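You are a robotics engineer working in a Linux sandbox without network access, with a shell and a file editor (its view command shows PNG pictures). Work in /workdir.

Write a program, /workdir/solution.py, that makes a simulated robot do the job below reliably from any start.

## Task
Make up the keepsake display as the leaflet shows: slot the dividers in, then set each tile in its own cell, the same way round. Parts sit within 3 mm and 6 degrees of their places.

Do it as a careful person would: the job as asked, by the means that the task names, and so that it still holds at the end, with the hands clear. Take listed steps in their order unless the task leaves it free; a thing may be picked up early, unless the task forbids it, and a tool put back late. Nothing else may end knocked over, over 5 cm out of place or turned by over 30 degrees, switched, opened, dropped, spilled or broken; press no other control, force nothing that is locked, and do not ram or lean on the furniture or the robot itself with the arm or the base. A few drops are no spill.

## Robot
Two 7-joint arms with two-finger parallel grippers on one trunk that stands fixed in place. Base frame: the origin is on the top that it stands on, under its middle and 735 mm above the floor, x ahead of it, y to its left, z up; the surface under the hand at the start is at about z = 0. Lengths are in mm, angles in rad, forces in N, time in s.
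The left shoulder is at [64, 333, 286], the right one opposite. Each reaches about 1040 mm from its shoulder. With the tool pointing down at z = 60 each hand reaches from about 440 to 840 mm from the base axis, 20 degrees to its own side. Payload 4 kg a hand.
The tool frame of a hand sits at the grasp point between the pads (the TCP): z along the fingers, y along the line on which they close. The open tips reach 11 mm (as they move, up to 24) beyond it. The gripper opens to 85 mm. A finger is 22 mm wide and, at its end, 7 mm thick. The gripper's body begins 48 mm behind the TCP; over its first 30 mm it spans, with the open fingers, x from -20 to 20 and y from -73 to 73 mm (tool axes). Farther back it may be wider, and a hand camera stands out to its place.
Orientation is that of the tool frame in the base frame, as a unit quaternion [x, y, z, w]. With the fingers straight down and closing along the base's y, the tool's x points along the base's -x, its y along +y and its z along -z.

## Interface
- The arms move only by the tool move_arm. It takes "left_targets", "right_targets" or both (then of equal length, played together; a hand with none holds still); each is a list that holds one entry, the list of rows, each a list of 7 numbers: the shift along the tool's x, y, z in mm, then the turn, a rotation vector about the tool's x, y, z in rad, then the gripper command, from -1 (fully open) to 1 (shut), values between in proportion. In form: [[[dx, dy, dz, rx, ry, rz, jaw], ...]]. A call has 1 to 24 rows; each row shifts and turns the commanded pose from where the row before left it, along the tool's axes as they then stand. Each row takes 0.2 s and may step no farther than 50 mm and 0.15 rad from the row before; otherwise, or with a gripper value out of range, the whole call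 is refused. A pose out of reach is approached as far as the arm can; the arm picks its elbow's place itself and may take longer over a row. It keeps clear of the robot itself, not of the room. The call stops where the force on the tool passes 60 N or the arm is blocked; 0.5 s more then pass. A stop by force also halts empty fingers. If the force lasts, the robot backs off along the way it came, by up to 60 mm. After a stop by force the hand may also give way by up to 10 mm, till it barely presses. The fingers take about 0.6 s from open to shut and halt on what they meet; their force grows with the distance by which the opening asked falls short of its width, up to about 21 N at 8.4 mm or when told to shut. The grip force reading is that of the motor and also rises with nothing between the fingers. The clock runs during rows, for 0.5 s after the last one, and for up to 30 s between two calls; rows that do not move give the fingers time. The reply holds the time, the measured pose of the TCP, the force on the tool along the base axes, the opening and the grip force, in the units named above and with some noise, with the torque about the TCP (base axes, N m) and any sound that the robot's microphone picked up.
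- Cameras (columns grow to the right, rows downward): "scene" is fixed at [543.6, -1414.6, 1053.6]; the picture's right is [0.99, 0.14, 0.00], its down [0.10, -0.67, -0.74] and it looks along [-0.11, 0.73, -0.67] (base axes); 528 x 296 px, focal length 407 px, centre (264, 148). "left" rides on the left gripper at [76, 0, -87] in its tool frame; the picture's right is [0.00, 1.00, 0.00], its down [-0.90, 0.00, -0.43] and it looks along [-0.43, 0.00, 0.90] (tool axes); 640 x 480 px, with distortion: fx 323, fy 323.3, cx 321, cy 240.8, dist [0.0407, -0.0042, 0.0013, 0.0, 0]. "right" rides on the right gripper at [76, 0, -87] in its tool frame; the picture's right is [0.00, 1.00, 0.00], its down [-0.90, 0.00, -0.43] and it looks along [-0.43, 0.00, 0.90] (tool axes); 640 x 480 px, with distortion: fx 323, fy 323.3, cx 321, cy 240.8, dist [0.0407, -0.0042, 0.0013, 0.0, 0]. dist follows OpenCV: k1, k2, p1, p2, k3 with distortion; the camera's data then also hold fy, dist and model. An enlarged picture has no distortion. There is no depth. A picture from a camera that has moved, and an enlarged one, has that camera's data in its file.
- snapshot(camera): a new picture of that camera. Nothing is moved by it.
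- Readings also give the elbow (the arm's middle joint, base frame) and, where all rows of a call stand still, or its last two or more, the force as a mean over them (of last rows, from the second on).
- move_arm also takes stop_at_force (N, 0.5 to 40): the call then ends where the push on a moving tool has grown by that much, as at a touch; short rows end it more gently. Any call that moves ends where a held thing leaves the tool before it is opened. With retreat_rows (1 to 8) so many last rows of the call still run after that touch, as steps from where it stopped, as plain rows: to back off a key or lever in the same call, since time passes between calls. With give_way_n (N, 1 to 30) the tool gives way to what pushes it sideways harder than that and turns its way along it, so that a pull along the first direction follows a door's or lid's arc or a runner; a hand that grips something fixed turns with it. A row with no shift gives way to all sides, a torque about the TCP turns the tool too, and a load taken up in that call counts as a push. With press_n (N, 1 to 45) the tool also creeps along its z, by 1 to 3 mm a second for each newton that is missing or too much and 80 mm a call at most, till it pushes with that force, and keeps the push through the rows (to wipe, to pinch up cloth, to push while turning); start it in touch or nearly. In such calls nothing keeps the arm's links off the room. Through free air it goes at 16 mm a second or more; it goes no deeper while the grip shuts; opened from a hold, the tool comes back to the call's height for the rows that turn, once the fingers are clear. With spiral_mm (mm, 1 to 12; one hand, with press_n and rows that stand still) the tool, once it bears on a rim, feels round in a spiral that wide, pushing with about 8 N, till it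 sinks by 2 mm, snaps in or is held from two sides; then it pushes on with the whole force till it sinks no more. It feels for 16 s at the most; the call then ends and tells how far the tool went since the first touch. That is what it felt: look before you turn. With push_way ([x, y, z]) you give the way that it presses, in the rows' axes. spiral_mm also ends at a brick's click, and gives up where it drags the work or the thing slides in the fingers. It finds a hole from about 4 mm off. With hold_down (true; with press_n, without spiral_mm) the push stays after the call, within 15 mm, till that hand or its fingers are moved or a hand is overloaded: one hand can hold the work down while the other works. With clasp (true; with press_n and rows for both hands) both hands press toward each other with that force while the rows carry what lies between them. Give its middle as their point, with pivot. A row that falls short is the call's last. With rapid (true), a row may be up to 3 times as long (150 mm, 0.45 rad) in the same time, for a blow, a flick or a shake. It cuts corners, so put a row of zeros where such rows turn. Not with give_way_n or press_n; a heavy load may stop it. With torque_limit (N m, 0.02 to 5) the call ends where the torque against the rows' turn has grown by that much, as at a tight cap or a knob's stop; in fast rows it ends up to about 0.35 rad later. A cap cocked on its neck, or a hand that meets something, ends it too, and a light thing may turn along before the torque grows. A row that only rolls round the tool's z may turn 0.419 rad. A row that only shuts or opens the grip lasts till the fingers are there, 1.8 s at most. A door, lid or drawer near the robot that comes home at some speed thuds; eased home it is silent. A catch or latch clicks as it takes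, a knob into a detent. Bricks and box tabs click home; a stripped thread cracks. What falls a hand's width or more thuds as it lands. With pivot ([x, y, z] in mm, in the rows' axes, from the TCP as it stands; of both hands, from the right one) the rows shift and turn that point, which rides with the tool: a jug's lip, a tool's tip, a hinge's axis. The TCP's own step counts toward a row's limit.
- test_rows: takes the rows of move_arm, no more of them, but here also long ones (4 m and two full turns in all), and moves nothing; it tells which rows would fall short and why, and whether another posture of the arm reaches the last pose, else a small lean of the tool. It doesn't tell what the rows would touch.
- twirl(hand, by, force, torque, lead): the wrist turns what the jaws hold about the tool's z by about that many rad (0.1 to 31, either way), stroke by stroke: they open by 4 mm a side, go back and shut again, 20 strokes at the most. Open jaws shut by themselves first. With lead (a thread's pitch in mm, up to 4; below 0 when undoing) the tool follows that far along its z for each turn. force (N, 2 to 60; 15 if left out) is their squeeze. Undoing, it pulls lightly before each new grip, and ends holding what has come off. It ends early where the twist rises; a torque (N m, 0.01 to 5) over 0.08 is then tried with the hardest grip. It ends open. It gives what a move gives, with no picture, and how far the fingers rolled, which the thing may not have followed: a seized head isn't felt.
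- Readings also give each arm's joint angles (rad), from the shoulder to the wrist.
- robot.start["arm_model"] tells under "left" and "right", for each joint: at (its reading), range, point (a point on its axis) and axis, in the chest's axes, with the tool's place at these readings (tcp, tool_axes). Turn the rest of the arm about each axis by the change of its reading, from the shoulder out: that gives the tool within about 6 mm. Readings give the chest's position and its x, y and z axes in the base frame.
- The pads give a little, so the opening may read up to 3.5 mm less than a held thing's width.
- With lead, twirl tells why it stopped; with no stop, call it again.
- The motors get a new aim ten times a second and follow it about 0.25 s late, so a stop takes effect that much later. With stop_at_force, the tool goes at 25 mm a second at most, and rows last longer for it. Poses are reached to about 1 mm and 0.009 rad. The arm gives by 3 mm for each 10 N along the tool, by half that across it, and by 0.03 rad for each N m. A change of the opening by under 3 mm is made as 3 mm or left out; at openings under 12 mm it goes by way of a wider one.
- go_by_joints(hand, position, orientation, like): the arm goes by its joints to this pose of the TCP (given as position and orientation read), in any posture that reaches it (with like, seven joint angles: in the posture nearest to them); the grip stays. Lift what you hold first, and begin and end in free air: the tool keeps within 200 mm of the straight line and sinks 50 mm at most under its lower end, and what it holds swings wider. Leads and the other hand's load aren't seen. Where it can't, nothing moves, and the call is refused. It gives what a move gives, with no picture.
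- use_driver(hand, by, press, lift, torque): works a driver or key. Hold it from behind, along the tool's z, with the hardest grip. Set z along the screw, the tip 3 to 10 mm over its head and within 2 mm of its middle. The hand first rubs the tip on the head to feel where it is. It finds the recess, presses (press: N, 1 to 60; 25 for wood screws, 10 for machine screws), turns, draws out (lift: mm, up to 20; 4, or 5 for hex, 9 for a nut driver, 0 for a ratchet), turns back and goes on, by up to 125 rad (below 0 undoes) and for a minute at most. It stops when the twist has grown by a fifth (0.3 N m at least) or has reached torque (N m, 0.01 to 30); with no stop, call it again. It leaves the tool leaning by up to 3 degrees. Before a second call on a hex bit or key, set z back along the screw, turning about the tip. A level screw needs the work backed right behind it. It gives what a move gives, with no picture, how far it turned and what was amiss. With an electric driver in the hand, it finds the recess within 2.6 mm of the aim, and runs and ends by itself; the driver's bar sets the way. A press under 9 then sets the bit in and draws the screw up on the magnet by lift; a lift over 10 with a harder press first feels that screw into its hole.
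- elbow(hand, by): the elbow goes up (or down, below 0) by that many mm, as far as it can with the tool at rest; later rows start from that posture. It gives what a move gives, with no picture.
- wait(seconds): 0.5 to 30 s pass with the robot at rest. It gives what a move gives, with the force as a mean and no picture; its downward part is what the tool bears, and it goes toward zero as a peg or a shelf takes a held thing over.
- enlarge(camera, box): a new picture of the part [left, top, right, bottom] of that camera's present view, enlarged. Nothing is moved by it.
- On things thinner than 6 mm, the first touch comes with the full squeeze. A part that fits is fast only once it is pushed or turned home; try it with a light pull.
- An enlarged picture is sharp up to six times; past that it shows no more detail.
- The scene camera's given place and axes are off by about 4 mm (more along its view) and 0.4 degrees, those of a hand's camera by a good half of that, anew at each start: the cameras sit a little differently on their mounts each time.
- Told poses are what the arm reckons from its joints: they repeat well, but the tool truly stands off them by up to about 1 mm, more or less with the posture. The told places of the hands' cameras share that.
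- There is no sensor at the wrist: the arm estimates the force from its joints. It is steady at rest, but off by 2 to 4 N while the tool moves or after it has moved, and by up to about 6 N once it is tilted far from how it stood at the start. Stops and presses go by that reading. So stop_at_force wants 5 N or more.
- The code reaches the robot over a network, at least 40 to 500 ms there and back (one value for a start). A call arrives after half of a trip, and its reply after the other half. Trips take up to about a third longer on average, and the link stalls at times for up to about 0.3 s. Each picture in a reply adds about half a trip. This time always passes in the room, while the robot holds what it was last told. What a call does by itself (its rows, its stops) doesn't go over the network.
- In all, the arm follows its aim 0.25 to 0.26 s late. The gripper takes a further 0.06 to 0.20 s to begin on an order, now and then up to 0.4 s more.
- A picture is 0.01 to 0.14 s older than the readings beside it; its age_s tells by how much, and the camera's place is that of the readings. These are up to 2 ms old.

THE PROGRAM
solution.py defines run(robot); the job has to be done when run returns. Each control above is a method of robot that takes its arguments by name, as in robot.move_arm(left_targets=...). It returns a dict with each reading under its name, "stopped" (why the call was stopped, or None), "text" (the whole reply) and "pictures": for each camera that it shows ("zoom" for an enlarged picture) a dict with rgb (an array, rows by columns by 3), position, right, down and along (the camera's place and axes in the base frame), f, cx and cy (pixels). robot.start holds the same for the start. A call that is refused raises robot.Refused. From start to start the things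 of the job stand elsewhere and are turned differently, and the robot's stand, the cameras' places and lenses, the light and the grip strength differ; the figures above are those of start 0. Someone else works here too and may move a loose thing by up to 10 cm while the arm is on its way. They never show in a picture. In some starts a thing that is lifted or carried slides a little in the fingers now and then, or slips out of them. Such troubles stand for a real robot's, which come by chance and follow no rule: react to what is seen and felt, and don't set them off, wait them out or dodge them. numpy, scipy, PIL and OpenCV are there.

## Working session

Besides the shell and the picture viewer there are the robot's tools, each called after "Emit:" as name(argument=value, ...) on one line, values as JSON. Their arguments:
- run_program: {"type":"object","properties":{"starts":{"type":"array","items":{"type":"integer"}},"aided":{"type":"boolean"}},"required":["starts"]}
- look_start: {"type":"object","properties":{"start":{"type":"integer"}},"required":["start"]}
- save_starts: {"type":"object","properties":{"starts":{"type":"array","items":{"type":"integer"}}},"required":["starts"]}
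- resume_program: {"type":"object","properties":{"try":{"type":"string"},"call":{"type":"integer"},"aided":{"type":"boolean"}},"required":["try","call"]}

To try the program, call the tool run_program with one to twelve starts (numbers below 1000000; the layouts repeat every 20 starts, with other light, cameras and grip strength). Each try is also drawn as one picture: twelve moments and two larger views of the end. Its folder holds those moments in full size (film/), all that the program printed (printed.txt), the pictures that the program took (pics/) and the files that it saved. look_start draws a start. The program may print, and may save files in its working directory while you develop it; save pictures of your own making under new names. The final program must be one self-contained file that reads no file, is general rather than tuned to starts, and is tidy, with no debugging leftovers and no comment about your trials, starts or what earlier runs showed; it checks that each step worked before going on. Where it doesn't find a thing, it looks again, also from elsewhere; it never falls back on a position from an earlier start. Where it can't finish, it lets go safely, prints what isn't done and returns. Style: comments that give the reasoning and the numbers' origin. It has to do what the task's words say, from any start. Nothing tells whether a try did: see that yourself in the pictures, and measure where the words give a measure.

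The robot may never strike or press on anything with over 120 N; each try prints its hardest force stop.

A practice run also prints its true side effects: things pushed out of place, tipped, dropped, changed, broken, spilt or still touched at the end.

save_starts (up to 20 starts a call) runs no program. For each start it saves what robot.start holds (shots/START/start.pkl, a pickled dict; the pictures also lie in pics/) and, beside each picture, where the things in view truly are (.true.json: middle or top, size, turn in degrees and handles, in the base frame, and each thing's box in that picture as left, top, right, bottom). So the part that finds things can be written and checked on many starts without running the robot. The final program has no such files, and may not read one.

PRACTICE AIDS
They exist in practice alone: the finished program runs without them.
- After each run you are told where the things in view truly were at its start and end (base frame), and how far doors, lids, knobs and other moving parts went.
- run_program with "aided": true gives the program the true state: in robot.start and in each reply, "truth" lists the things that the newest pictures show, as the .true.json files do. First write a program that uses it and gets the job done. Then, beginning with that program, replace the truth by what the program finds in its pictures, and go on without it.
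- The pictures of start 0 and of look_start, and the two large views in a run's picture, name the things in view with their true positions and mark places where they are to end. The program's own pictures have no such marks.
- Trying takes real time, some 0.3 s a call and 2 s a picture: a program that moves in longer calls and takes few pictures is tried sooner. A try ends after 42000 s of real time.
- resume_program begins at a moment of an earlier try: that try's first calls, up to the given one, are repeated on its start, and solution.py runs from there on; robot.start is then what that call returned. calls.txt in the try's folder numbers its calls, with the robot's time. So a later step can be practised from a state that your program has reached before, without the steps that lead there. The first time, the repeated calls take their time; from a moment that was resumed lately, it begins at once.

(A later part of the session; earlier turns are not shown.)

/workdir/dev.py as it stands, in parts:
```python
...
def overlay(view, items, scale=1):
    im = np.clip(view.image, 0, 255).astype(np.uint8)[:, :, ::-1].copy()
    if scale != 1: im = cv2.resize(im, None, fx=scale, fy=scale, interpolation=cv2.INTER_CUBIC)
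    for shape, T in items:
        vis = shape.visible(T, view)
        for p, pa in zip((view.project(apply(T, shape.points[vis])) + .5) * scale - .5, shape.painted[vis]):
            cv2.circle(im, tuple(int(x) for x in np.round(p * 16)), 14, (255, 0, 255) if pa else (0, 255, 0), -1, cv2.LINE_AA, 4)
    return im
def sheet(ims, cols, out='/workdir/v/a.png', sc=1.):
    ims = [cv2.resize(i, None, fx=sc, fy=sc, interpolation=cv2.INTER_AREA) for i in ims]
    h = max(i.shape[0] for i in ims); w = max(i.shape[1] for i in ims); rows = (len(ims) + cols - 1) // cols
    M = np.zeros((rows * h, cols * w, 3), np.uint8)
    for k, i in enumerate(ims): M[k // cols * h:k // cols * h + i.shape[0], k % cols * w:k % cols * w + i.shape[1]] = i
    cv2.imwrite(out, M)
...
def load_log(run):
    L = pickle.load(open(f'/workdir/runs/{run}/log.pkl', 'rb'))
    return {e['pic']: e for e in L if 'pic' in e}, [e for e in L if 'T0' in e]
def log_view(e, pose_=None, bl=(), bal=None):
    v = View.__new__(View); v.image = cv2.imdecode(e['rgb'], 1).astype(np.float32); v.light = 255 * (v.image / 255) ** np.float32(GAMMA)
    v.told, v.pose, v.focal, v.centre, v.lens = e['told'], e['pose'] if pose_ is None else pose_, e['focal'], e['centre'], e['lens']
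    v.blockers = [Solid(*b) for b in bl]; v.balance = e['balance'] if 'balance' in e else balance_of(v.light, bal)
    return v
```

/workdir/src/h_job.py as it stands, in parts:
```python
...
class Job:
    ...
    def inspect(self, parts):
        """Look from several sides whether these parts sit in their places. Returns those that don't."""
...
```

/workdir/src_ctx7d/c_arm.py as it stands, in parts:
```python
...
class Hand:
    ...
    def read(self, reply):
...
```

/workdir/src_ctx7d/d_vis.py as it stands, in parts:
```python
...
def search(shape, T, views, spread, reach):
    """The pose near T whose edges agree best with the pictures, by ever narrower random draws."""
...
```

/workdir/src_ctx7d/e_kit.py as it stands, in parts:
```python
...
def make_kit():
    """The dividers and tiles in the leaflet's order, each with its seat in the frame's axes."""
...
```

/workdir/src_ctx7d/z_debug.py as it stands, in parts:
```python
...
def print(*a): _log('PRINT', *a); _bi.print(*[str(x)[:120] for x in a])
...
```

```bash
cd /workdir && cat src/z_debug.py; cat s17.py; cat ed.py; grep -n "thimble" runs/026_start7/log.txt | head -60
```

```text
# ======== DEV HOOKS
import pickle as _pk, time as _time, sys as _sys
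np.set_printoptions(precision=2, suppress=True, linewidth=200)
_LOG = []
import builtins as _bi, traceback as _tb
_OUT = open('log.txt', 'w')
def _log(*a, **k): _bi.print(*a, file=_OUT, flush=True)
def print(*a): _log('PRINT', *a); _bi.print(*[str(x)[:120] for x in a])
def _p(T): return '%s %s' % (T[:3, 3], np.degrees(rotvec(T)))
_fit0 = fit
def fit(shape, T, views, spread, reach):
    S, s = _fit0(shape, T, views, spread, reach)
    who = _sys._getframe(1).f_code.co_name
    if who not in ('measure_tile', 'see_frame', 'fit_from_afar', 'measure_fallen', 'fitted', '<genexpr>'): _keep(who, T, S, s, views)
    return S, s
def _keep(who, T, S, s, views):
    _log('   fit', who, [getattr(v, 'n', 0) for v in views], _p(inv(T) @ S), '%.2f' % s)
    _LOG.append(dict(who=who, n=[getattr(v, 'n', 0) for v in views], T0=T, T=S, s=s, poses=[v.pose for v in views], part=_PART[0], bl=[[(b.normals, b.offsets) for b in v.blockers] for v in views]))
_mt0 = measure_tile
def measure_tile(tile, view):
    S, s = _mt0(tile, view); _keep('measure_tile', tile.pose, S, s, [view]); _log('    at', _p(S)); return S, s
_mf0 = measure_fallen
def measure_fallen(part, views, cover, guesses):
    S, s = _mf0(part, views, cover, guesses); _keep('measure_fallen', guesses, S, s, views); _log('    at', _p(S), 'tilt %.0f' % np.degrees(np.arccos(S[2, 2])), 'c%.2f cover' % cover.likeness(S)); return S, s
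_hunt0 = Job.hunt
def _hunt(self, part, near):
    _LOG.append(dict(hunt=part.name, near=near, first=_N[0] + 1, others=[apply(o.pose, o.corners) for o in self.parts if o.pose is not None]))
    return _hunt0(self, part, near)
Job.hunt = _hunt
_wr0 = way_round
def way_round(*a):
    w = _wr0(*a); _log('    way %s %.3f' % (a[0][0], w)); return w
_sa0 = slid_along
def slid_along(part, f, views):
    r = _sa0(part, f, views)
    if r is not f: _log('PRINT slid along', (inv(f[0]) @ r[0])[:3, 3], '%.2f -> %.2f' % (f[1], r[1]))
    return r
_nc0 = notch_contrast
def notch_contrast(*a):
    w = _nc0(*a); _log('    notch %.2f' % w); return w
_ss0 = Job.shows_seated
def _ss(self, frame, part, views):
    old, _PART[0] = _PART[0], part.name; r = _ss0(self, frame, part, views); _PART[0] = old
    if not r: _log('PRINT NOT SEATED', part.name, len(views))
    return r
Job.shows_seated = _ss
_fm0 = fit_with_mount
def fit_with_mount(*a):
    r = _fm0(*a); _log('  calib', _p(r[0]), _p(r[1]), '%.2f' % r[2]); return r
_find0 = Chart.find
def _find(self, cues, *a, **k):
    r = _find0(self, cues, *a, **k)
    if _sys._getframe(1).f_code.co_name != 'measure_tile': _log('    find', cues[0].colours, *['%.2f %s %.0f |' % (s, T[:2, 3].round(), np.degrees(yaw_of(T))) for s, T in r])
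    return r
Chart.find = _find
_sf0 = Job.see_frame
def _sf(self, view, frame, *a):
    r = _sf0(self, view, frame, *a); _log('      frame', view.n, _p(inv(frame) @ r)); return r
Job.see_frame = _sf
_N = [0]; _PART = ['frame']
_pic0 = Hand.picture
def _picture(self, *a, **k):
    v = _pic0(self, *a, **k); _N[0] += 1; v.n = _N[0]
    _LOG.append(dict(pic=v.n, rgb=cv2.imencode('.jpg', v.image.astype(np.uint8), [1, 97, cv2.IMWRITE_JPEG_SAMPLING_FACTOR, cv2.IMWRITE_JPEG_SAMPLING_FACTOR_444])[1], told=v.told, focal=v.focal, centre=v.centre, lens=v.lens, pose=v.pose, tool=self.now, opening=self.opening, balance=v.balance))
    return v
Hand.picture = _picture
_read0 = Hand.read
def _read(self, reply):
    _read0(self, reply); self.force = np.array(reply[self.side + '_contact_force'], float); self.text = reply['text']
Hand.read = _read
_send0 = Hand.send
def _send(self, rows, **o):
    _send0(self, rows, **o)
    extra = [l for l in self.text.split('\n') if not l.startswith(('left', 'right', 'chest', 'clock'))]
    _log('    mv', self.side[0], len(rows), self.now[:3, 3], 'e', self.now[:3, 3] - self.aim[:3, 3], '%.1f' % (1000 * gap(self.now, self.aim)[1]), 'F', self.force, 'op', self.opening, self.grip_force, o or '', self.stopped or '', extra or '')
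Hand.send = _send
_plan0 = Job.plan
def _plan(self, part, preferred=None):
    h, g = _plan0(self, part, preferred)
    if preferred: _log('  plan', h.side, g and ('FSE'[g.purpose], round(float(g.width), 1), round(float(g.cost), 2), 'tool tilt %.0f' % np.degrees(tilt_of(part.pose @ g.askew))))
    return h, g
Job.plan = _plan
_lg0 = Job.let_go
def _lg(self, hand, part):
    _lg0(self, hand, part); _log('  let go', _p(part.pose), 'tilt %.0f' % np.degrees(np.arccos(part.pose[2, 2])))
Job.let_go = _lg
_place0 = Job.place
def _place(self, part):
    _PART[0] = part.name; _log('==', part.name, 'real %.0f' % (_time.time() - _T0))
    return _place0(self, part)
Job.place = _place
_swing0 = Hand.swing
def _swing(self, T):
    ok = _swing0(self, T); _log('    swing', self.side[0], ok, T[:3, 3], self.now[:3, 3] - T[:3, 3], 'tilt %.0f' % np.degrees(tilt_of(T)), self.stopped or '')
    return ok
Hand.swing = _swing
_T0 = _time.time()
_run0 = run
def run(robot):
    try: _run0(robot)
    except Exception as e: _bi.print('EXC', repr(e)[:100]); _log(_tb.format_exc())
    finally: _pk.dump(_LOG, open('log.pkl', 'wb')); _log('real %.0f' % (_time.time() - _T0))
from dev import *
run=sys.argv[1]; ns=[int(x) for x in sys.argv[2:]]
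pics,fits=load_log(run); d,t=make_kit(); kit={p.name:p for p in d+t}
ims=[]
for n in ns:
    fs=[f for f in fits if n in f['n']]
    if fs:
        f=fs[-1]; i=f['n'].index(n); v=log_view(pics[n],f['poses'][i],f['bl'][i])
        ims.append(overlay(v,[(kit[f['part']].shape if f['part'] in kit else frame_shape(),f['T'])])); print(n,f['who'],f['part'],round(f['s'],2))
    else: ims.append(overlay(log_view(pics[n]),[]))
sheet(ims,2)
def sub(path, pairs):
    s=open(path).read()
    for a,b in pairs:
        assert s.count(a)==1,(path,s.count(a),a[:70])
        s=s.replace(a,b)
    open(path,'w').write(s)
def between(path, a, b, new):
    s=open(path).read(); i=s.index(a); j=s.index(b,i) if b else len(s)
    open(path,'w').write(s[:i]+new+s[j:])
611:== thimble real 1334
625:DROP thimble 9 10
640:TRUE thimble tile [547.0, -352.0, 33.0] -30.0 16
1336:PRINT NOT SEATED thimble 3
1353:PRINT NOT SEATED thimble 3
1361:PRINT NOT SEATED thimble 3
1362:== thimble real 3182
1373:TRUE thimble tile [472.0, -309.0, 32.0] 135.0 0
1374:PRINT Trying again: the thimble does not show round there.
1411:PRINT Trying again: the thimble was not found.
1423:TRUE thimble tile [472.0, -309.0, 32.0] 135.0 0
1424:PRINT Trying again: the thimble does not show round there.
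1463:PRINT Trying again: the thimble was not found.
1483:TRUE thimble tile [472.0, -309.0, 32.0] 135.0 0
1484:PRINT Trying again: the thimble does not show round there.
1521:PRINT Trying again: the thimble was not found.
1537:TRUE thimble tile [472.0, -309.0, 32.0] 135.0 0
1538:PRINT Trying again: the thimble does not show round there.
1575:PRINT Trying again: the thimble was not found.
1591:TRUE thimble tile [472.0, -309.0, 32.0] 135.0 0
1592:PRINT Trying again: the thimble does not show round there.
1627:PRINT Trying again: the thimble was not found.
1639:TRUE thimble tile [472.0, -309.0, 32.0] 135.0 0
1640:PRINT Trying again: the thimble does not show round there.
1679:PRINT Trying again: the thimble was not found.
1754:PRINT Not done: thimble.
```

```bash
cd /workdir && sed -n 611,690p runs/026_start7/log.txt | grep -v " mv " | cut -c1-170; grep "shows_seated" runs/026_start7/log.txt | cut -c1-140 | tail -32; python3 - <<'E'
from dev import *
run='runs/026_start7'
import inspect
print(inspect.getsource(load_log))
E
```

```text
== thimble real 1334
    swing r True [ 423.84 -262.77  160.  ] [ 0.06 -0.03  0.1 ] tilt 0 
   fit measure_tile [131] [ 1.57 -0.55 -0.1 ] [ 5.43 11.99  5.43] 0.75
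    at [ 714.71 -577.28   15.9 ] [  7.93  10.58 -19.43]
  plan right ('F', 19.0, 0.56, 'tool tilt 7')
   fit take [132] [-0.06  0.21  1.2 ] [ 1.44 -0.46 -0.4 ] 0.83
DROP thimble 9 10
PRINT Trying again: the right hand did not arrive (test drop: commanded pose is now the measured).
    swing r True [ 499.9 -324.5  160. ] [ 0.   0.2 -0.2] tilt 14 
   fit measure_fallen [135, 136, 137] [ 2.2  -1.7   3.99] [  -3.39  -10.65 -174.  ] 0.73
    at [ 544.85 -354.73   25.71] [  1.28  21.48 147.97] tilt 16 c0.51 cover
TRUE thimble tile [547.0, -352.0, 33.0] -30.0 16
  plan right ('F', 19.0, 0.0, 'tool tilt 16')
   fit take [138] [-0.81  0.34 -0.85] [0.1  0.23 0.13] 0.65
      frame 139 [-0.34  0.26  0.  ] [0.   0.   0.03]
      frame 140 [-0.47  0.46  0.37] [ 0.    0.1  -0.03]
   fit sight [139, 140] [-0.21 -0.17 -0.11] [1.13 1.1  0.12] 0.64
      frame 141 [-0.42  0.23 -0.07] [-0.01  0.01  0.05]
      frame 142 [-0.43  0.37  0.3 ] [-0.01  0.09 -0.03]
   fit sight [141, 142] [-0.03  0.44 -0.2 ] [-0.11 -0.37  0.23] 0.67
      frame 143 [-0.26 -0.07  0.11] [ 0.04  0.03 -0.1 ]
      frame 144 [-0.44  0.31  0.36] [-0.    0.09 -0.03]
   fit sight [143, 144] [ 0.23 -0.86  0.49] [-0.53 -0.26 -0.35] 0.69
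  let go [ 470.99 -310.7    25.02] [ -0.99   0.1  -45.46] tilt 1
      frame 145 [-0.69 -0.02  0.01] [ 0.04  0.02 -0.04]
      frame 146 [-0.38  0.21  0.28] [-0.03  0.09 -0.06]
   fit shows_seated [145, 146] [-0.05 -0.44 -1.21] [ 0.76 -0.19 -0.21] 0.61
== star real 1459
    swing r True [ 471.84 -308.32  160.  ] [ 0.66 -0.18  0.  ] tilt 1 
   fit measure_tile [147] [-0.65  1.2   2.99] [ 0.14  0.03 75.45] 0.83
    at [ 538.24 -394.31   18.99] [  0.11   0.16 160.48]
    way yellow 0.388
  plan right ('F', 27.1, 0.06, 'tool tilt 5')
   fit take [148] [ 0.28  0.65 -0.27] [0.01 0.25 0.02] 0.81
    way yellow 0.385
DROP star 2 20
PRINT Trying again: the right hand did not arrive (test drop: commanded pose is now the measured).
   fit shows_seated [53, 54, 55] [ 0.16 -0.04 -0.1 ] [-0.66 -0.01 -0.  ] 0.83
   fit shows_seated [70, 71] [ 0.02 -0.33 -0.  ] [ 0.63  0.01 -0.  ] 0.75
   fit shows_seated [94, 95] [ 0.2  -0.02  0.02] [-0.29 -0.01 -0.02] 0.75
   fit shows_seated [96, 97, 98] [-0.1  -0.16 -0.08] [ 0.33 -0.12 -0.04] 0.70
   fit shows_seated [96, 97, 98] [0.13 0.   0.03] [-0.37 -0.18 -0.01] 0.87
   fit shows_seated [113, 114] [ 0.98 -0.7  -0.07] [-0.12  0.12  0.11] 0.78
   fit shows_seated [129, 130] [0.6  0.23 0.11] [-0.05 -0.07 -0.14] 0.73
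   fit shows_seated [145, 146] [-0.05 -0.44 -1.21] [ 0.76 -0.19 -0.21] 0.61
   fit shows_seated [161, 162] [-0.49 -0.38 -0.1 ] [-0.08  0.11 -0.33] 0.78
   fit shows_seated [179, 180] [-0.58 -0.01 -0.25] [-0.16  0.11 -0.45] 0.70
   fit shows_seated [195, 196] [ 0.29 -0.17 -0.11] [0.29 0.09 0.12] 0.75
   fit shows_seated [289, 290] [-0.23  0.02 -0.07] [-0.    0.11  0.08] 0.73
   fit shows_seated [311, 312] [-0.79  0.12 -0.29] [ 1.22 -0.2   0.14] 0.64
   fit shows_seated [313, 314, 315] [ 0.85 -0.86  0.32] [-0.18 -0.2  -0.02] 0.75
   fit shows_seated [313, 314, 315] [0.92 0.14 0.15] [-0.07 -0.16 -0.13] 0.65
   fit shows_seated [313, 314, 315] [-0.65 -1.36  1.91] [-2.97 -0.86 -0.63] 0.32
   fit shows_seated [313, 314, 315] [-0.28 -0.25 -0.24] [ 0.04 -0.1  -0.28] 0.70
   fit shows_seated [313, 314, 315] [-0.6   0.26 -0.5 ] [ 0.48 -0.1  -0.33] 0.69
   fit shows_seated [313, 314, 315] [ 0.3  -0.37 -0.58] [1.31 0.34 0.23] 0.57
   fit shows_seated [313, 314, 315] [-0.17  0.04 -0.23] [ 0.21 -0.24  0.1 ] 0.66
   fit shows_seated [313, 314, 315] [-0.56  0.26 -0.61] [0.48 0.18 0.14] 0.70
   fit shows_seated [316, 317, 318] [ 0.09 -0.83 -0.84] [-2.   -1.24 -0.36] 0.38
   fit shows_seated [319, 320, 321] [-0.55 -1.04  0.49] [-1.45 -0.95 -0.38] 0.38
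   fit shows_seated [424, 425] [ 0.24 -0.15 -0.12] [-0.35 -0.01 -0.16] 0.69
   fit shows_seated [426, 427, 428] [ 0.7  -0.72 -0.04] [-0.23 -0.24  0.05] 0.69
   fit shows_seated [426, 427, 428] [ 0.88  0.31 -0.04] [ 0.   -0.19 -0.07] 0.64
   fit shows_seated [426, 427, 428] [-0.27 -0.17 -0.18] [ 0.16 -0.16 -0.32] 0.72
   fit shows_seated [426, 427, 428] [-0.56  0.29 -0.6 ] [ 0.41 -0.03 -0.11] 0.71
   fit shows_seated [426, 427, 428] [ 0.19  0.35 -1.35] [3.39 0.14 0.22] 0.65
   fit shows_seated [426, 427, 428] [ 0.09 -0.25 -0.09] [ 0.69 -1.16 -0.01] 0.72
   fit shows_seated [426, 427, 428] [-0.2   0.13 -0.06] [ 0.16 -0.22  0.09] 0.66
   fit shows_seated [426, 427, 428] [-0.61  0.25 -1.22] [ 1.21 -1.67  0.27] 0.65
def load_log(run):
    L = pickle.load(open(f'/workdir/runs/{run}/log.pkl', 'rb'))
    return {e['pic']: e for e in L if 'pic' in e}, [e for e in L if 'T0' in e]
```

```bash
cd /workdir && cat src/e_kit.py
```

```text
# ---------------------------------------------------------------- the kit
# All sizes are those of the parts themselves, taken off close pictures of them (mm).

FRAME_HALF, INSIDE_HALF = np.array([102.0, 87.0]), np.array([93.0, 78.0])
FRAME_HEIGHT, FRAME_DEPTH = 29.0, 24.0
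BOARD_HALF, MAT_HEIGHT = np.array([420.0, 160.0]), 9.0      # the green board, which holds the frame in its middle
SLOT_X, SLOT_Y = 39.0, 30.0     # the slots' distances from the middle; the dividers' notches match them
PLATE = 10.0                    # thickness of a tile's plate
TALLEST = 50.0                  # no loose part stands higher over the table
RIM_CORNERS = np.c_[rectangle(*2 * FRAME_HALF), np.zeros(4)]
RIM, FOOT, LINE, TOP, STEM = range(5)   # tags of edges


def spans(half, gaps, clear):
    """The stretches of -half..half that keep `clear` away from each of the gaps."""
    ends = [-half, *[g + s * clear for g in sorted(gaps) for s in (-1, 1)], half]
    return list(zip(ends[::2], ends[1::2]))


class Cue:
    """A level patch of a thing (an outline, less a hole) that has one of these colours."""

    def __init__(self, colours, height, *rings):
        self.colours, self.height, self.patches = colours, height, [(1.0, rings)]

    def unlike(self, *rings, weight=1.0):
        """A patch beside it that hasn't. With a weight over 2, the edge of a large such area scores nothing."""
        self.patches.append((-weight, rings))
        return self

    def mask(self, yaw, pitch):
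        """Weights on a grid, centred on the thing, that measure how well the cue is met."""
        half = int(max(np.linalg.norm(rings[0], axis=1).max() for _, rings in self.patches) / pitch) + 1
        turn, total = flat(0, 0, 0, yaw)[:2, :2].T / pitch, 0
        for sign, rings in self.patches:
            mask = np.zeros((2 * half + 1, 2 * half + 1), np.float32)
            cv2.fillPoly(mask, [np.round((ring @ turn + half) * 16).astype(np.int32) for ring in rings], 1.0, shift=4)
            total += sign * mask / mask.sum()
        return total


def frame_shape(dividers=()):
    """Origin in the middle of the rim's top, x along the long side, the name plate towards -y."""
    shape = Shape(4.0)
    for divider in dividers:
        for a, b in spans(divider.length / 2 - 6, (-divider.notch, divider.notch), 5):
            for y in (-divider.THICK / 2, divider.THICK / 2):
                shape.edge(*apply(divider.seat, [(a, y, 0), (b, y, 0)]), UP, UP, RIM)
    for side in (-1, 1):
        for out, along, slot, i in ((X_AXIS, Y_AXIS, SLOT_Y, 0), (Y_AXIS, X_AXIS, SLOT_X, 1)):
            stretches = spans(INSIDE_HALF[1 - i] - 2, (-slot, slot), 5)
            if i == 1 and side < 0:
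                stretches = [stretches[0], stretches[2]]    # the name plate lies between these
            for a, b in stretches:
                # The pale rim looks 0.2 mm broader than it is beside the dark inner wall.
                for distance in (FRAME_HALF[i] - 0.1, INSIDE_HALF[i] - 0.2):
                    shape.edge(side * distance * out + a * along, side * distance * out + b * along, UP, UP, RIM)
    return shape


BOARD_CUES = [Cue('mat', 0, rectangle(*2 * BOARD_HALF))]
FRAME_CUES = [Cue('brown pine black', -12, rectangle(*2 * FRAME_HALF)),
              Cue('mat', -FRAME_HEIGHT, rectangle(*2 * FRAME_HALF + 70), rectangle(*2 * FRAME_HALF + 16))]

# The leaflet leans back on its stand; its origin is the middle of its foot, y pointing behind it.
# It is known by the blank margin along its foot, the two corners there, and its paper higher up.
LEAFLET_HALF, LEAFLET_HEIGHT, LEAFLET_LEAN, LEAFLET_DEPTH = 210.0, 265.0, 0.53, 185.0
LEAFLET_CORNERS = [(x, z * LEAFLET_LEAN, z) for x in (-LEAFLET_HALF, LEAFLET_HALF) for z in (0, LEAFLET_HEIGHT)]
LEAFLET_CUES = [Cue('white grey', 0, rectangle(2 * LEAFLET_HALF, 14) + (0, 9))
                .unlike(rectangle(2 * LEAFLET_HALF, 14) + (0, -9)),
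                *[Cue('white grey', 8, rectangle(30, 12) + (side * (LEAFLET_HALF - 15), 12))
                  .unlike(rectangle(30, 12) + (side * (LEAFLET_HALF + 22), 12)) for side in (-1, 1)],
                Cue('white grey', 120, rectangle(2 * LEAFLET_HALF, 20) + (0, 120 * LEAFLET_LEAN))]


def leaflet_solids():
    """The leaflet with some room round it, and all that lies behind its stand, which backs on a wall."""
    face = unit((0, -1, LEAFLET_LEAN))
    return [Solid([face, X_AXIS, -X_AXIS, UP], [3, LEAFLET_HALF + 20, LEAFLET_HALF + 20, LEAFLET_HEIGHT + 3]),
            Solid([-Y_AXIS], [-LEAFLET_DEPTH])]


def frame_walls():
    return [Solid.box((*low, -FRAME_HEIGHT), (*high, 0)).placed(flat(0, 0, 0, yaw)) for yaw in (0, np.pi)
            for low, high in (((INSIDE_HALF[0], -FRAME_HALF[1]), FRAME_HALF),
                              ((-FRAME_HALF[0], INSIDE_HALF[1]), FRAME_HALF))]


def frame_brackets():
    """The low blocks on the board that hold the frame's corners."""
    return [Solid.box((-16, -16, 0), (16, 16, 6)).placed(pose((*corner, -FRAME_HEIGHT)))
            for corner in rectangle(*2 * FRAME_HALF - 16)]


class Part:
    """What is known of a loose part's state."""

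    turns, head = (0.0, np.pi), None    # unless it has a head, it may go in either way round

    def __init__(self, name):
        self.name, self.pose, self.seated = name, None, False
        self.clues = []                 # points round which it may lie, the likeliest last
        self.missed = []                # places where a close look didn't show it
        self.looked_from = []           # the headings of those looks, so that the next comes from elsewhere
        self.failed = []                # tool poses with which it could not be taken
        self.fallen = False             # it may lie any way up


class Divider(Part):
    """Origin in the middle of the top edge, x along it. It is the same from either end."""

    THICK, HEIGHT = 4.0, 24.0

    def __init__(self, name, length, notch, notched_on_top, seat):
        super().__init__(name)
        self.seat, self.length, self.notch, self.notched_on_top = seat, length, notch, notched_on_top
        self.depth = self.HEIGHT                                    # from the origin down to the underside
        self.grips = [(np.pi / 2, self.THICK, 0.0)]
        self.tip_height = -14.0                                     # the pads cover 14 of the 24 mm
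        half, t, h = length / 2, self.THICK / 2, self.HEIGHT
        self.solids = [Solid.box((-half, -t, -h), (half, t, 0))]
        self.boxes, self.colours = [((-half, -t, -h), (half, t, 0))], ('pine brown', 'pine')
        self.lookalikes = [np.eye(4), pose((0, 0, -h), (np.pi, 0, 0))]
        # It comes standing in two pairs of blocks.
        self.holders = [Solid.box((x - 6, -8.5, -h), (x + 6, 8.5, -12)) for x in (-63, 63)]
        self.corners = np.array([(x, y, z) for x in (-half, half) for y in (-t, t) for z in (-h, 0)])
        # From above it is a thin pale streak that ends at both ends, which tells a long one from a short one.
        self.cues = [Cue('thin pine white', 0, rectangle(length, 4))
                     .unlike(rectangle(length, 50), rectangle(length, 30)),
                     *[Cue('thin pine white', 0, rectangle(16, 4) + (side * (half - 8), 0))
                       .unlike(rectangle(12, 4) + (side * (half + 8), 0)) for side in (-1, 1)]]
        shape = self.shape = Shape(3.0)
        notches = (-notch, notch)       # half its height deep and 4.5 mm wide, opening to 7.4 at the mouth
        mouth, floor = (0, -12.2) if notched_on_top else (-h, -11.8)
        for side in (-1, 1):
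            y, face = side * t, side * Y_AXIS
            for a, b in spans(half - 1, notches if notched_on_top else (), 4.5):
                shape.edge((a, y, 0), (b, y, 0), UP, face, RIM)
            for a, b in spans(half - 1, () if notched_on_top else notches, 4.5):
                shape.edge((a, y, -h), (b, y, -h), -UP, face, FOOT)
            for end in (-1, 1):
                shape.edge((end * half, y, -1), (end * half, y, 1 - h), face, end * X_AXIS, STEM, count=10)
            for x in notches:
                for wall in (-2.25, 2.25):
                    shape.edge((x + wall, y, mouth + np.sign(floor - mouth) * 4), (x + wall, y, floor),
                               face, face, STEM, count=3)
        for end in (-1, 1):
            # The ends are short, yet they alone fix the divider's place along itself: so, several points.
            shape.edge((end * half, -0.6, 0), (end * half, 0.6, 0), UP, end * X_AXIS, TOP, count=5)
            for x in notches if notched_on_top else ():
                shape.edge((x + end * 3.7, -0.6, 0), (x + end * 3.7, 0.6, 0), UP, UP, TOP, count=2)


class Tile(Part):
    """Origin in the middle of the plate's top, y towards the head of its keepsake."""

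    depth = PLATE

    def __init__(self, name, size, outline, height, grips):
        super().__init__(name)
        self.size, self.outline, self.height = np.array(size, float), np.array(outline, float), height
        self.grips = grips      # heading of the jaws' line, the keepsake's width along it, and its middle
        self.tip_height = height - 16.0     # the pads cover the top 16 mm of the keepsake
        plate = rectangle(*size)
        self.solids = [Solid.box((*plate[0], -PLATE), (*plate[2], 0)), Solid.prism(outline, 0, height)]
        self.boxes = [((*plate[0], -PLATE), (*plate[2], 0)),
                      ((*0.85 * self.outline.min(0), 0), (*0.85 * self.outline.max(0), height))]
        self.lookalikes = [side @ flat(0, 0, 0, quarter * np.pi / 2) for quarter in range(4)
                           for side in (np.eye(4), pose((0, 0, -PLATE), (np.pi, 0, 0)))]
        self.corners = np.vstack([np.c_[plate, [z] * 4] for z in (-PLATE, 0)]
                                 + [np.c_[outline, [height] * len(outline)]])
        self.shape = Shape(2.5)
        self.shape.loop(plate, 0, RIM, walled=True)
        self.shape.loop(plate, -PLATE, FOOT, -UP, walled=True)
        self.shape.bodies.append((self.solids[1].placed(np.eye(4), 0.7), [RIM, FOOT, LINE]))

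    def coloured(self, plate, top):
        """Its plate and the top of its keepsake have these colours."""
        self.colours = plate, top + ' brown pine'       # most keepsakes have bare wooden sides
        self.cues = [Cue(plate, 0, rectangle(*self.size), self.outline), Cue(top, self.height, 0.85 * self.outline)]
        # A pale plate doesn't stand out from the table; then the keepsake has to.
        if 'pine' in plate:
            self.cues[1].unlike(2.1 * self.outline, 1.45 * self.outline, weight=4)
        else:
            self.cues[0].unlike(rectangle(*self.size + 24), rectangle(*self.size + 6))
        return self

    def lined(self):
        """It has a white line painted round its plate."""
        self.shape.loop(rectangle(*self.size * 0.9 + (-0.2, 0.15)), 0, LINE, painted=True)
        return self

    def topped(self, *outlines):
        """These edges show on top of its keepsake."""
        for outline in outlines:
            self.shape.loop(np.array(outline, float), self.height, TOP)
        return self

    def headed(self, colour, spots, height=None):
        """It has a right way round: these spots have this colour, and those opposite them haven't."""
        self.head, self.turns = (colour, np.c_[spots, [height or self.height] * len(spots)]), (0.0,)
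        return self


def all_round(width):
    """The grips on a round keepsake."""
    return [(heading, width, 0.0) for heading in np.arange(8) * np.pi / 8]


def rays(angles, lengths):
    return np.c_[np.cos(angles), np.sin(angles)] * np.reshape(lengths, (-1, 1))


def make_kit():
    """The dividers and tiles in the leaflet's order, each with its seat in the frame's axes."""
    dividers = [Divider('long divider', 192, SLOT_X, True, flat(0, y, 0, 0)) for y in (SLOT_Y, -SLOT_Y)]
    dividers += [Divider('short divider', 162, SLOT_Y, False, flat(x, 0, 0, np.pi / 2)) for x in (-SLOT_X, SLOT_X)]

    points = np.pi / 2 + np.arange(10) * np.pi / 5
    star = rays(points, [15.0, 8.4] * 5)
    house = [(-11, -14), (11, -14), (11, 3), (0, 15), (-11, 3)]
    lobe = [(11.5, -1.3), (13.3, 1.7), (13.7, 4.3), (13.2, 7), (11.5, 9.6), (9, 11.2), (6.2, 11.6), (3.5, 11)]
    heart = [(0, -13), *lobe, (0, 8.5), *[(-x, y) for x, y in lobe[::-1]]]
    petals = rays(np.add.outer(np.arange(7) * 2 * np.pi / 7, (0.74, 0.84, 0.94)).ravel(), 12.8)
    across, along = 0.0, np.pi / 2
    # The rows of the leaflet's plan "from above", from the back of the frame to its name plate.
    rows = [
        [Tile('cotton reel', (50, 44), circle(12), 28, all_round(24))
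         .coloured('yellow', 'pine').lined().topped(circle(12)),
         Tile('house', (72, 44), house, 24, [(across, 22, 0), (along, 29, 0.5)])
         .coloured('green', 'white pine red').lined().topped(house).headed('red', [(0, -8), (0, -10), (0, -12)]),
         Tile('thimble', (50, 44), circle(9.5), 26, all_round(19))
         .coloured('purple', 'grey white black').lined()],
        # A star is held by one point against the two opposite ones, a heart by its point against its lobes.
        [Tile('star', (50, 54), star, 24, [(a, 27.1, 1.4) for a in points[::2]])
         .coloured('blue sky', 'yellow').lined().topped(star).headed('yellow', 0.75 * star[::2]),
         Tile('photo', (72, 54), rectangle(46, 34), 24, [(along, 34, 0), (across, 46, 0)])
         .coloured('white pine', 'sky blue').topped(rectangle(42, 30), rectangle(45.5, 33.6))
         .headed('sky', [(x, y) for x in range(-18, 19, 6) for y in (11, 13)]),
         Tile('heart', (50, 54), heart, 24, [(along, 24.6, -0.7), (across, 27.4, 0)])
         .coloured('white', 'red').topped(heart).headed('red', [(-9.5, 7), (-7, 9), (7, 9), (9.5, 7)])],
        [Tile('rose', (50, 44), circle(14), 23, all_round(24))
         .coloured('pink', 'grey white').lined().headed('grey', petals, 19),
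         Tile('toy block', (72, 44), rectangle(24, 24), 24, [(across, 24, 0), (along, 24, 0)])
         .coloured('red', 'pine white blue sky').lined().topped(rectangle(18, 18), circle(4.8, 12)),
         Tile('cork', (50, 44), circle(12), 29, all_round(24))
         .coloured('teal', 'brown pine').lined()]]
    # Each cell is 2 mm larger than its tile, and the dividers between them are 4 mm thick.
    for row, y in zip(rows, (55, 0, -55)):
        for tile, x in zip(row, (-67, 0, 67)):
            tile.seat = flat(x, y, PLATE - FRAME_DEPTH, 0)
    return dividers, [tile for row in rows for tile in row]


def tip_reach(opening):
    """How far the finger tips stand beyond the TCP. They swing on links of 57 mm: 11 mm open, 24 mm shut."""
    return 23.6 - 57.0 + np.sqrt(57.0 ** 2 - (opening / 2 - 6.5) ** 2)


def finger_solids(opening):
    """Pads, the links behind them and the palm, in the tool's frame (outlines taken off pictures of the hand)."""
    inner, tip = opening / 2, tip_reach(opening)
    knuckle = (63 + 0.15 * inner, -68 - 0.56 * inner)
    links = [([(inner, tip), (inner + 7.5, tip), (inner + 15, tip - 30), (inner, tip - 38)], 11),
             ([(inner + 3, tip - 36), (inner + 32, tip - 55), knuckle, (55, -100), (20, -100)], 14),
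             ([(inner + 1, tip - 42), (inner + 15, tip - 42), (22, -90), (5, -90)], 20)]
    side_on = pose(turn=np.array([Y_AXIS, UP, X_AXIS]).T)
    return [Solid.box((-22, -40, -100), (22, 40, -70)), Solid.box((-45, -45, -300), (45, 45, -100)),
            *[Solid.prism(outline, -half, half).placed(flat(0, 0, 0, yaw) @ side_on)
              for outline, half in links for yaw in (0, np.pi)]]


MAST = Solid([unit((1, 0, 0.22)), Y_AXIS, -Y_AXIS], [50, 50, 50])    # the robot's own, leaning back from the origin
COLUMN = Solid.prism(circle(60), -300, 160)                 # the foot and upper part of an arm, round its shoulder
CAMERA_BODY = Solid.box((-19, -19, -36), (19, 19, 2))       # in the camera's own frame
```

```bash
cd /workdir && cat > s53.py <<'E'
from dev import *
run=sys.argv[1]; name=sys.argv[2]; ns=[int(x) for x in sys.argv[3:]]
pics,fits=load_log(run); d,t=make_kit(); kit={p.name:p for p in d+t}
ims=[]
for n in ns:
    fs=[f for f in fits if n in f['n'] and f['part']==name]
    f=fs[-1]; i=f['n'].index(n); v=log_view(pics[n],f['poses'][i],f['bl'][i])
    ims.append(overlay(v,[(kit[name].shape,f['T'])])); print(n,f['who'],f['part'],round(f['s'],2))
sheet(ims,2)
E
python3 s53.py 026_start7 thimble 313 314 315 317
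```

```text
313 shows_seated thimble 0.32
314 shows_seated thimble 0.32
315 shows_seated thimble 0.32
317 shows_seated thimble 0.38
```

View /workdir/v/a.png

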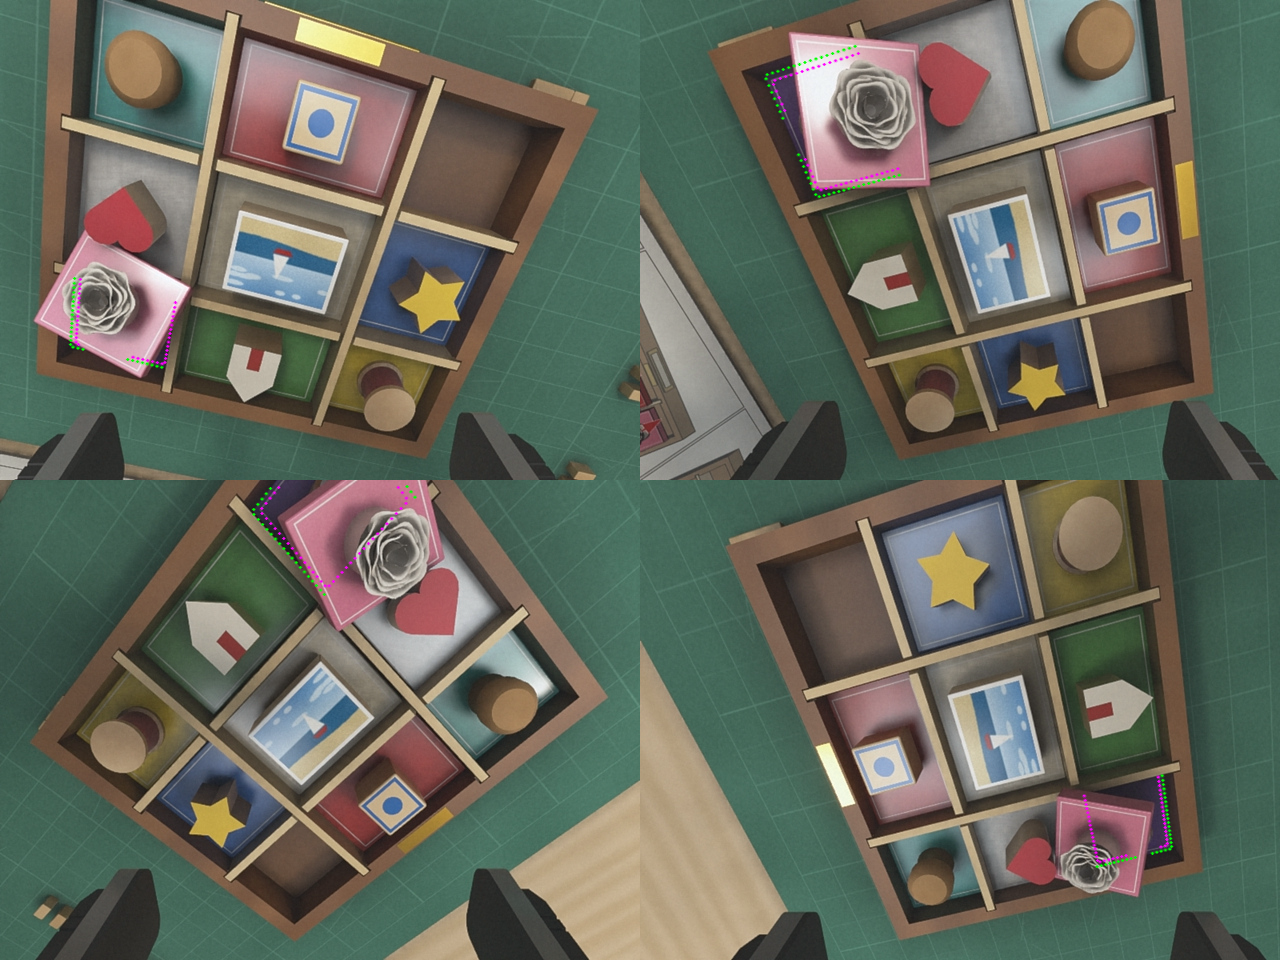

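```bash
cd /workdir && cat > s54.py <<'E'
import re,glob,numpy as np
rows=[]
for f in sorted(glob.glob('runs/02[0-9]_start*/log.txt')+glob.glob('runs/01[89]_start*/log.txt')):
    L=open(f).read().split('\n')
    for i,l in enumerate(L):
        if 'fit measure_fallen' in l:
            s=float(l.split()[-1]); m=re.search(r'at \[([^\]]*)\].*tilt (\d+) c(-?[\d.]+)',L[i+1])
            if not m: continue
            p=np.array(m.group(1).split(),float); c=float(m.group(3))
            ts=[x for x in L[i+2:i+9] if x.startswith('TRUE')]
            if not ts: continue
            d=min(np.linalg.norm(p[:2]-np.array(re.search(r'\[([^\]]*)\]',t).group(1).split(','),float)[:2]) for t in ts)
            rows.append((s,c,d,f.split('/')[1],ts[0][5:20],m.group(2),ts[0].split()[-1]))
print(len(rows))
print('false or doubtful'); 
for r in sorted(rows,reverse=True):
    if (r[2]>25 and r[0]>0.45) or (r[2]<=25 and (r[0]<0.5 or r[0]+r[1]<0.75)): print('%.2f %.2f %4.0f'%r[:3],*r[3:])
E
python3 s54.py | head -70
```

```text
213
false or doubtful
0.67 0.03    2 026_start7 paper rose tile 23 25
0.66 -0.02    7 026_start36 party cork tile 51 50
0.61 0.03  147 026_start10 short divider [ 119 0
0.54 0.15  195 021_start6 long divider [1 1 123
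0.54 0.00  278 026_start36 party cork tile 108 50
0.49 -0.00  248 026_start3 cotton reel til 127 0
0.48 0.92    9 022_start11 long divider [1 123 121
0.48 0.00  272 026_start36 party cork tile 91 50
0.46 0.05  147 026_start36 short divider [ 129 0
0.45 0.18   13 026_start5 party cork tile 87 0
0.40 0.15    9 026_start7 thimble tile [4 109 0
0.37 0.30   15 026_start3 toy block tile  124 21
0.32 0.03   15 026_start7 paper rose tile 114 25
0.32 -0.01   14 026_start36 party cork tile 67 50
0.29 0.26    5 026_start7 thimble tile [4 96 0
0.28 0.19   19 026_start5 party cork tile 112 0
0.28 0.19   11 026_start10 cotton reel til 131 0
0.27 0.34    2 026_start5 holiday photo t 12 0
0.27 0.28   16 026_start3 toy block tile  21 21
0.27 0.17    4 026_start7 thimble tile [4 121 0
0.27 -0.04   25 026_start36 party cork tile 95 50
0.26 -0.02   13 026_start36 party cork tile 66 50
0.22 0.31    6 026_start5 holiday photo t 3 0
```

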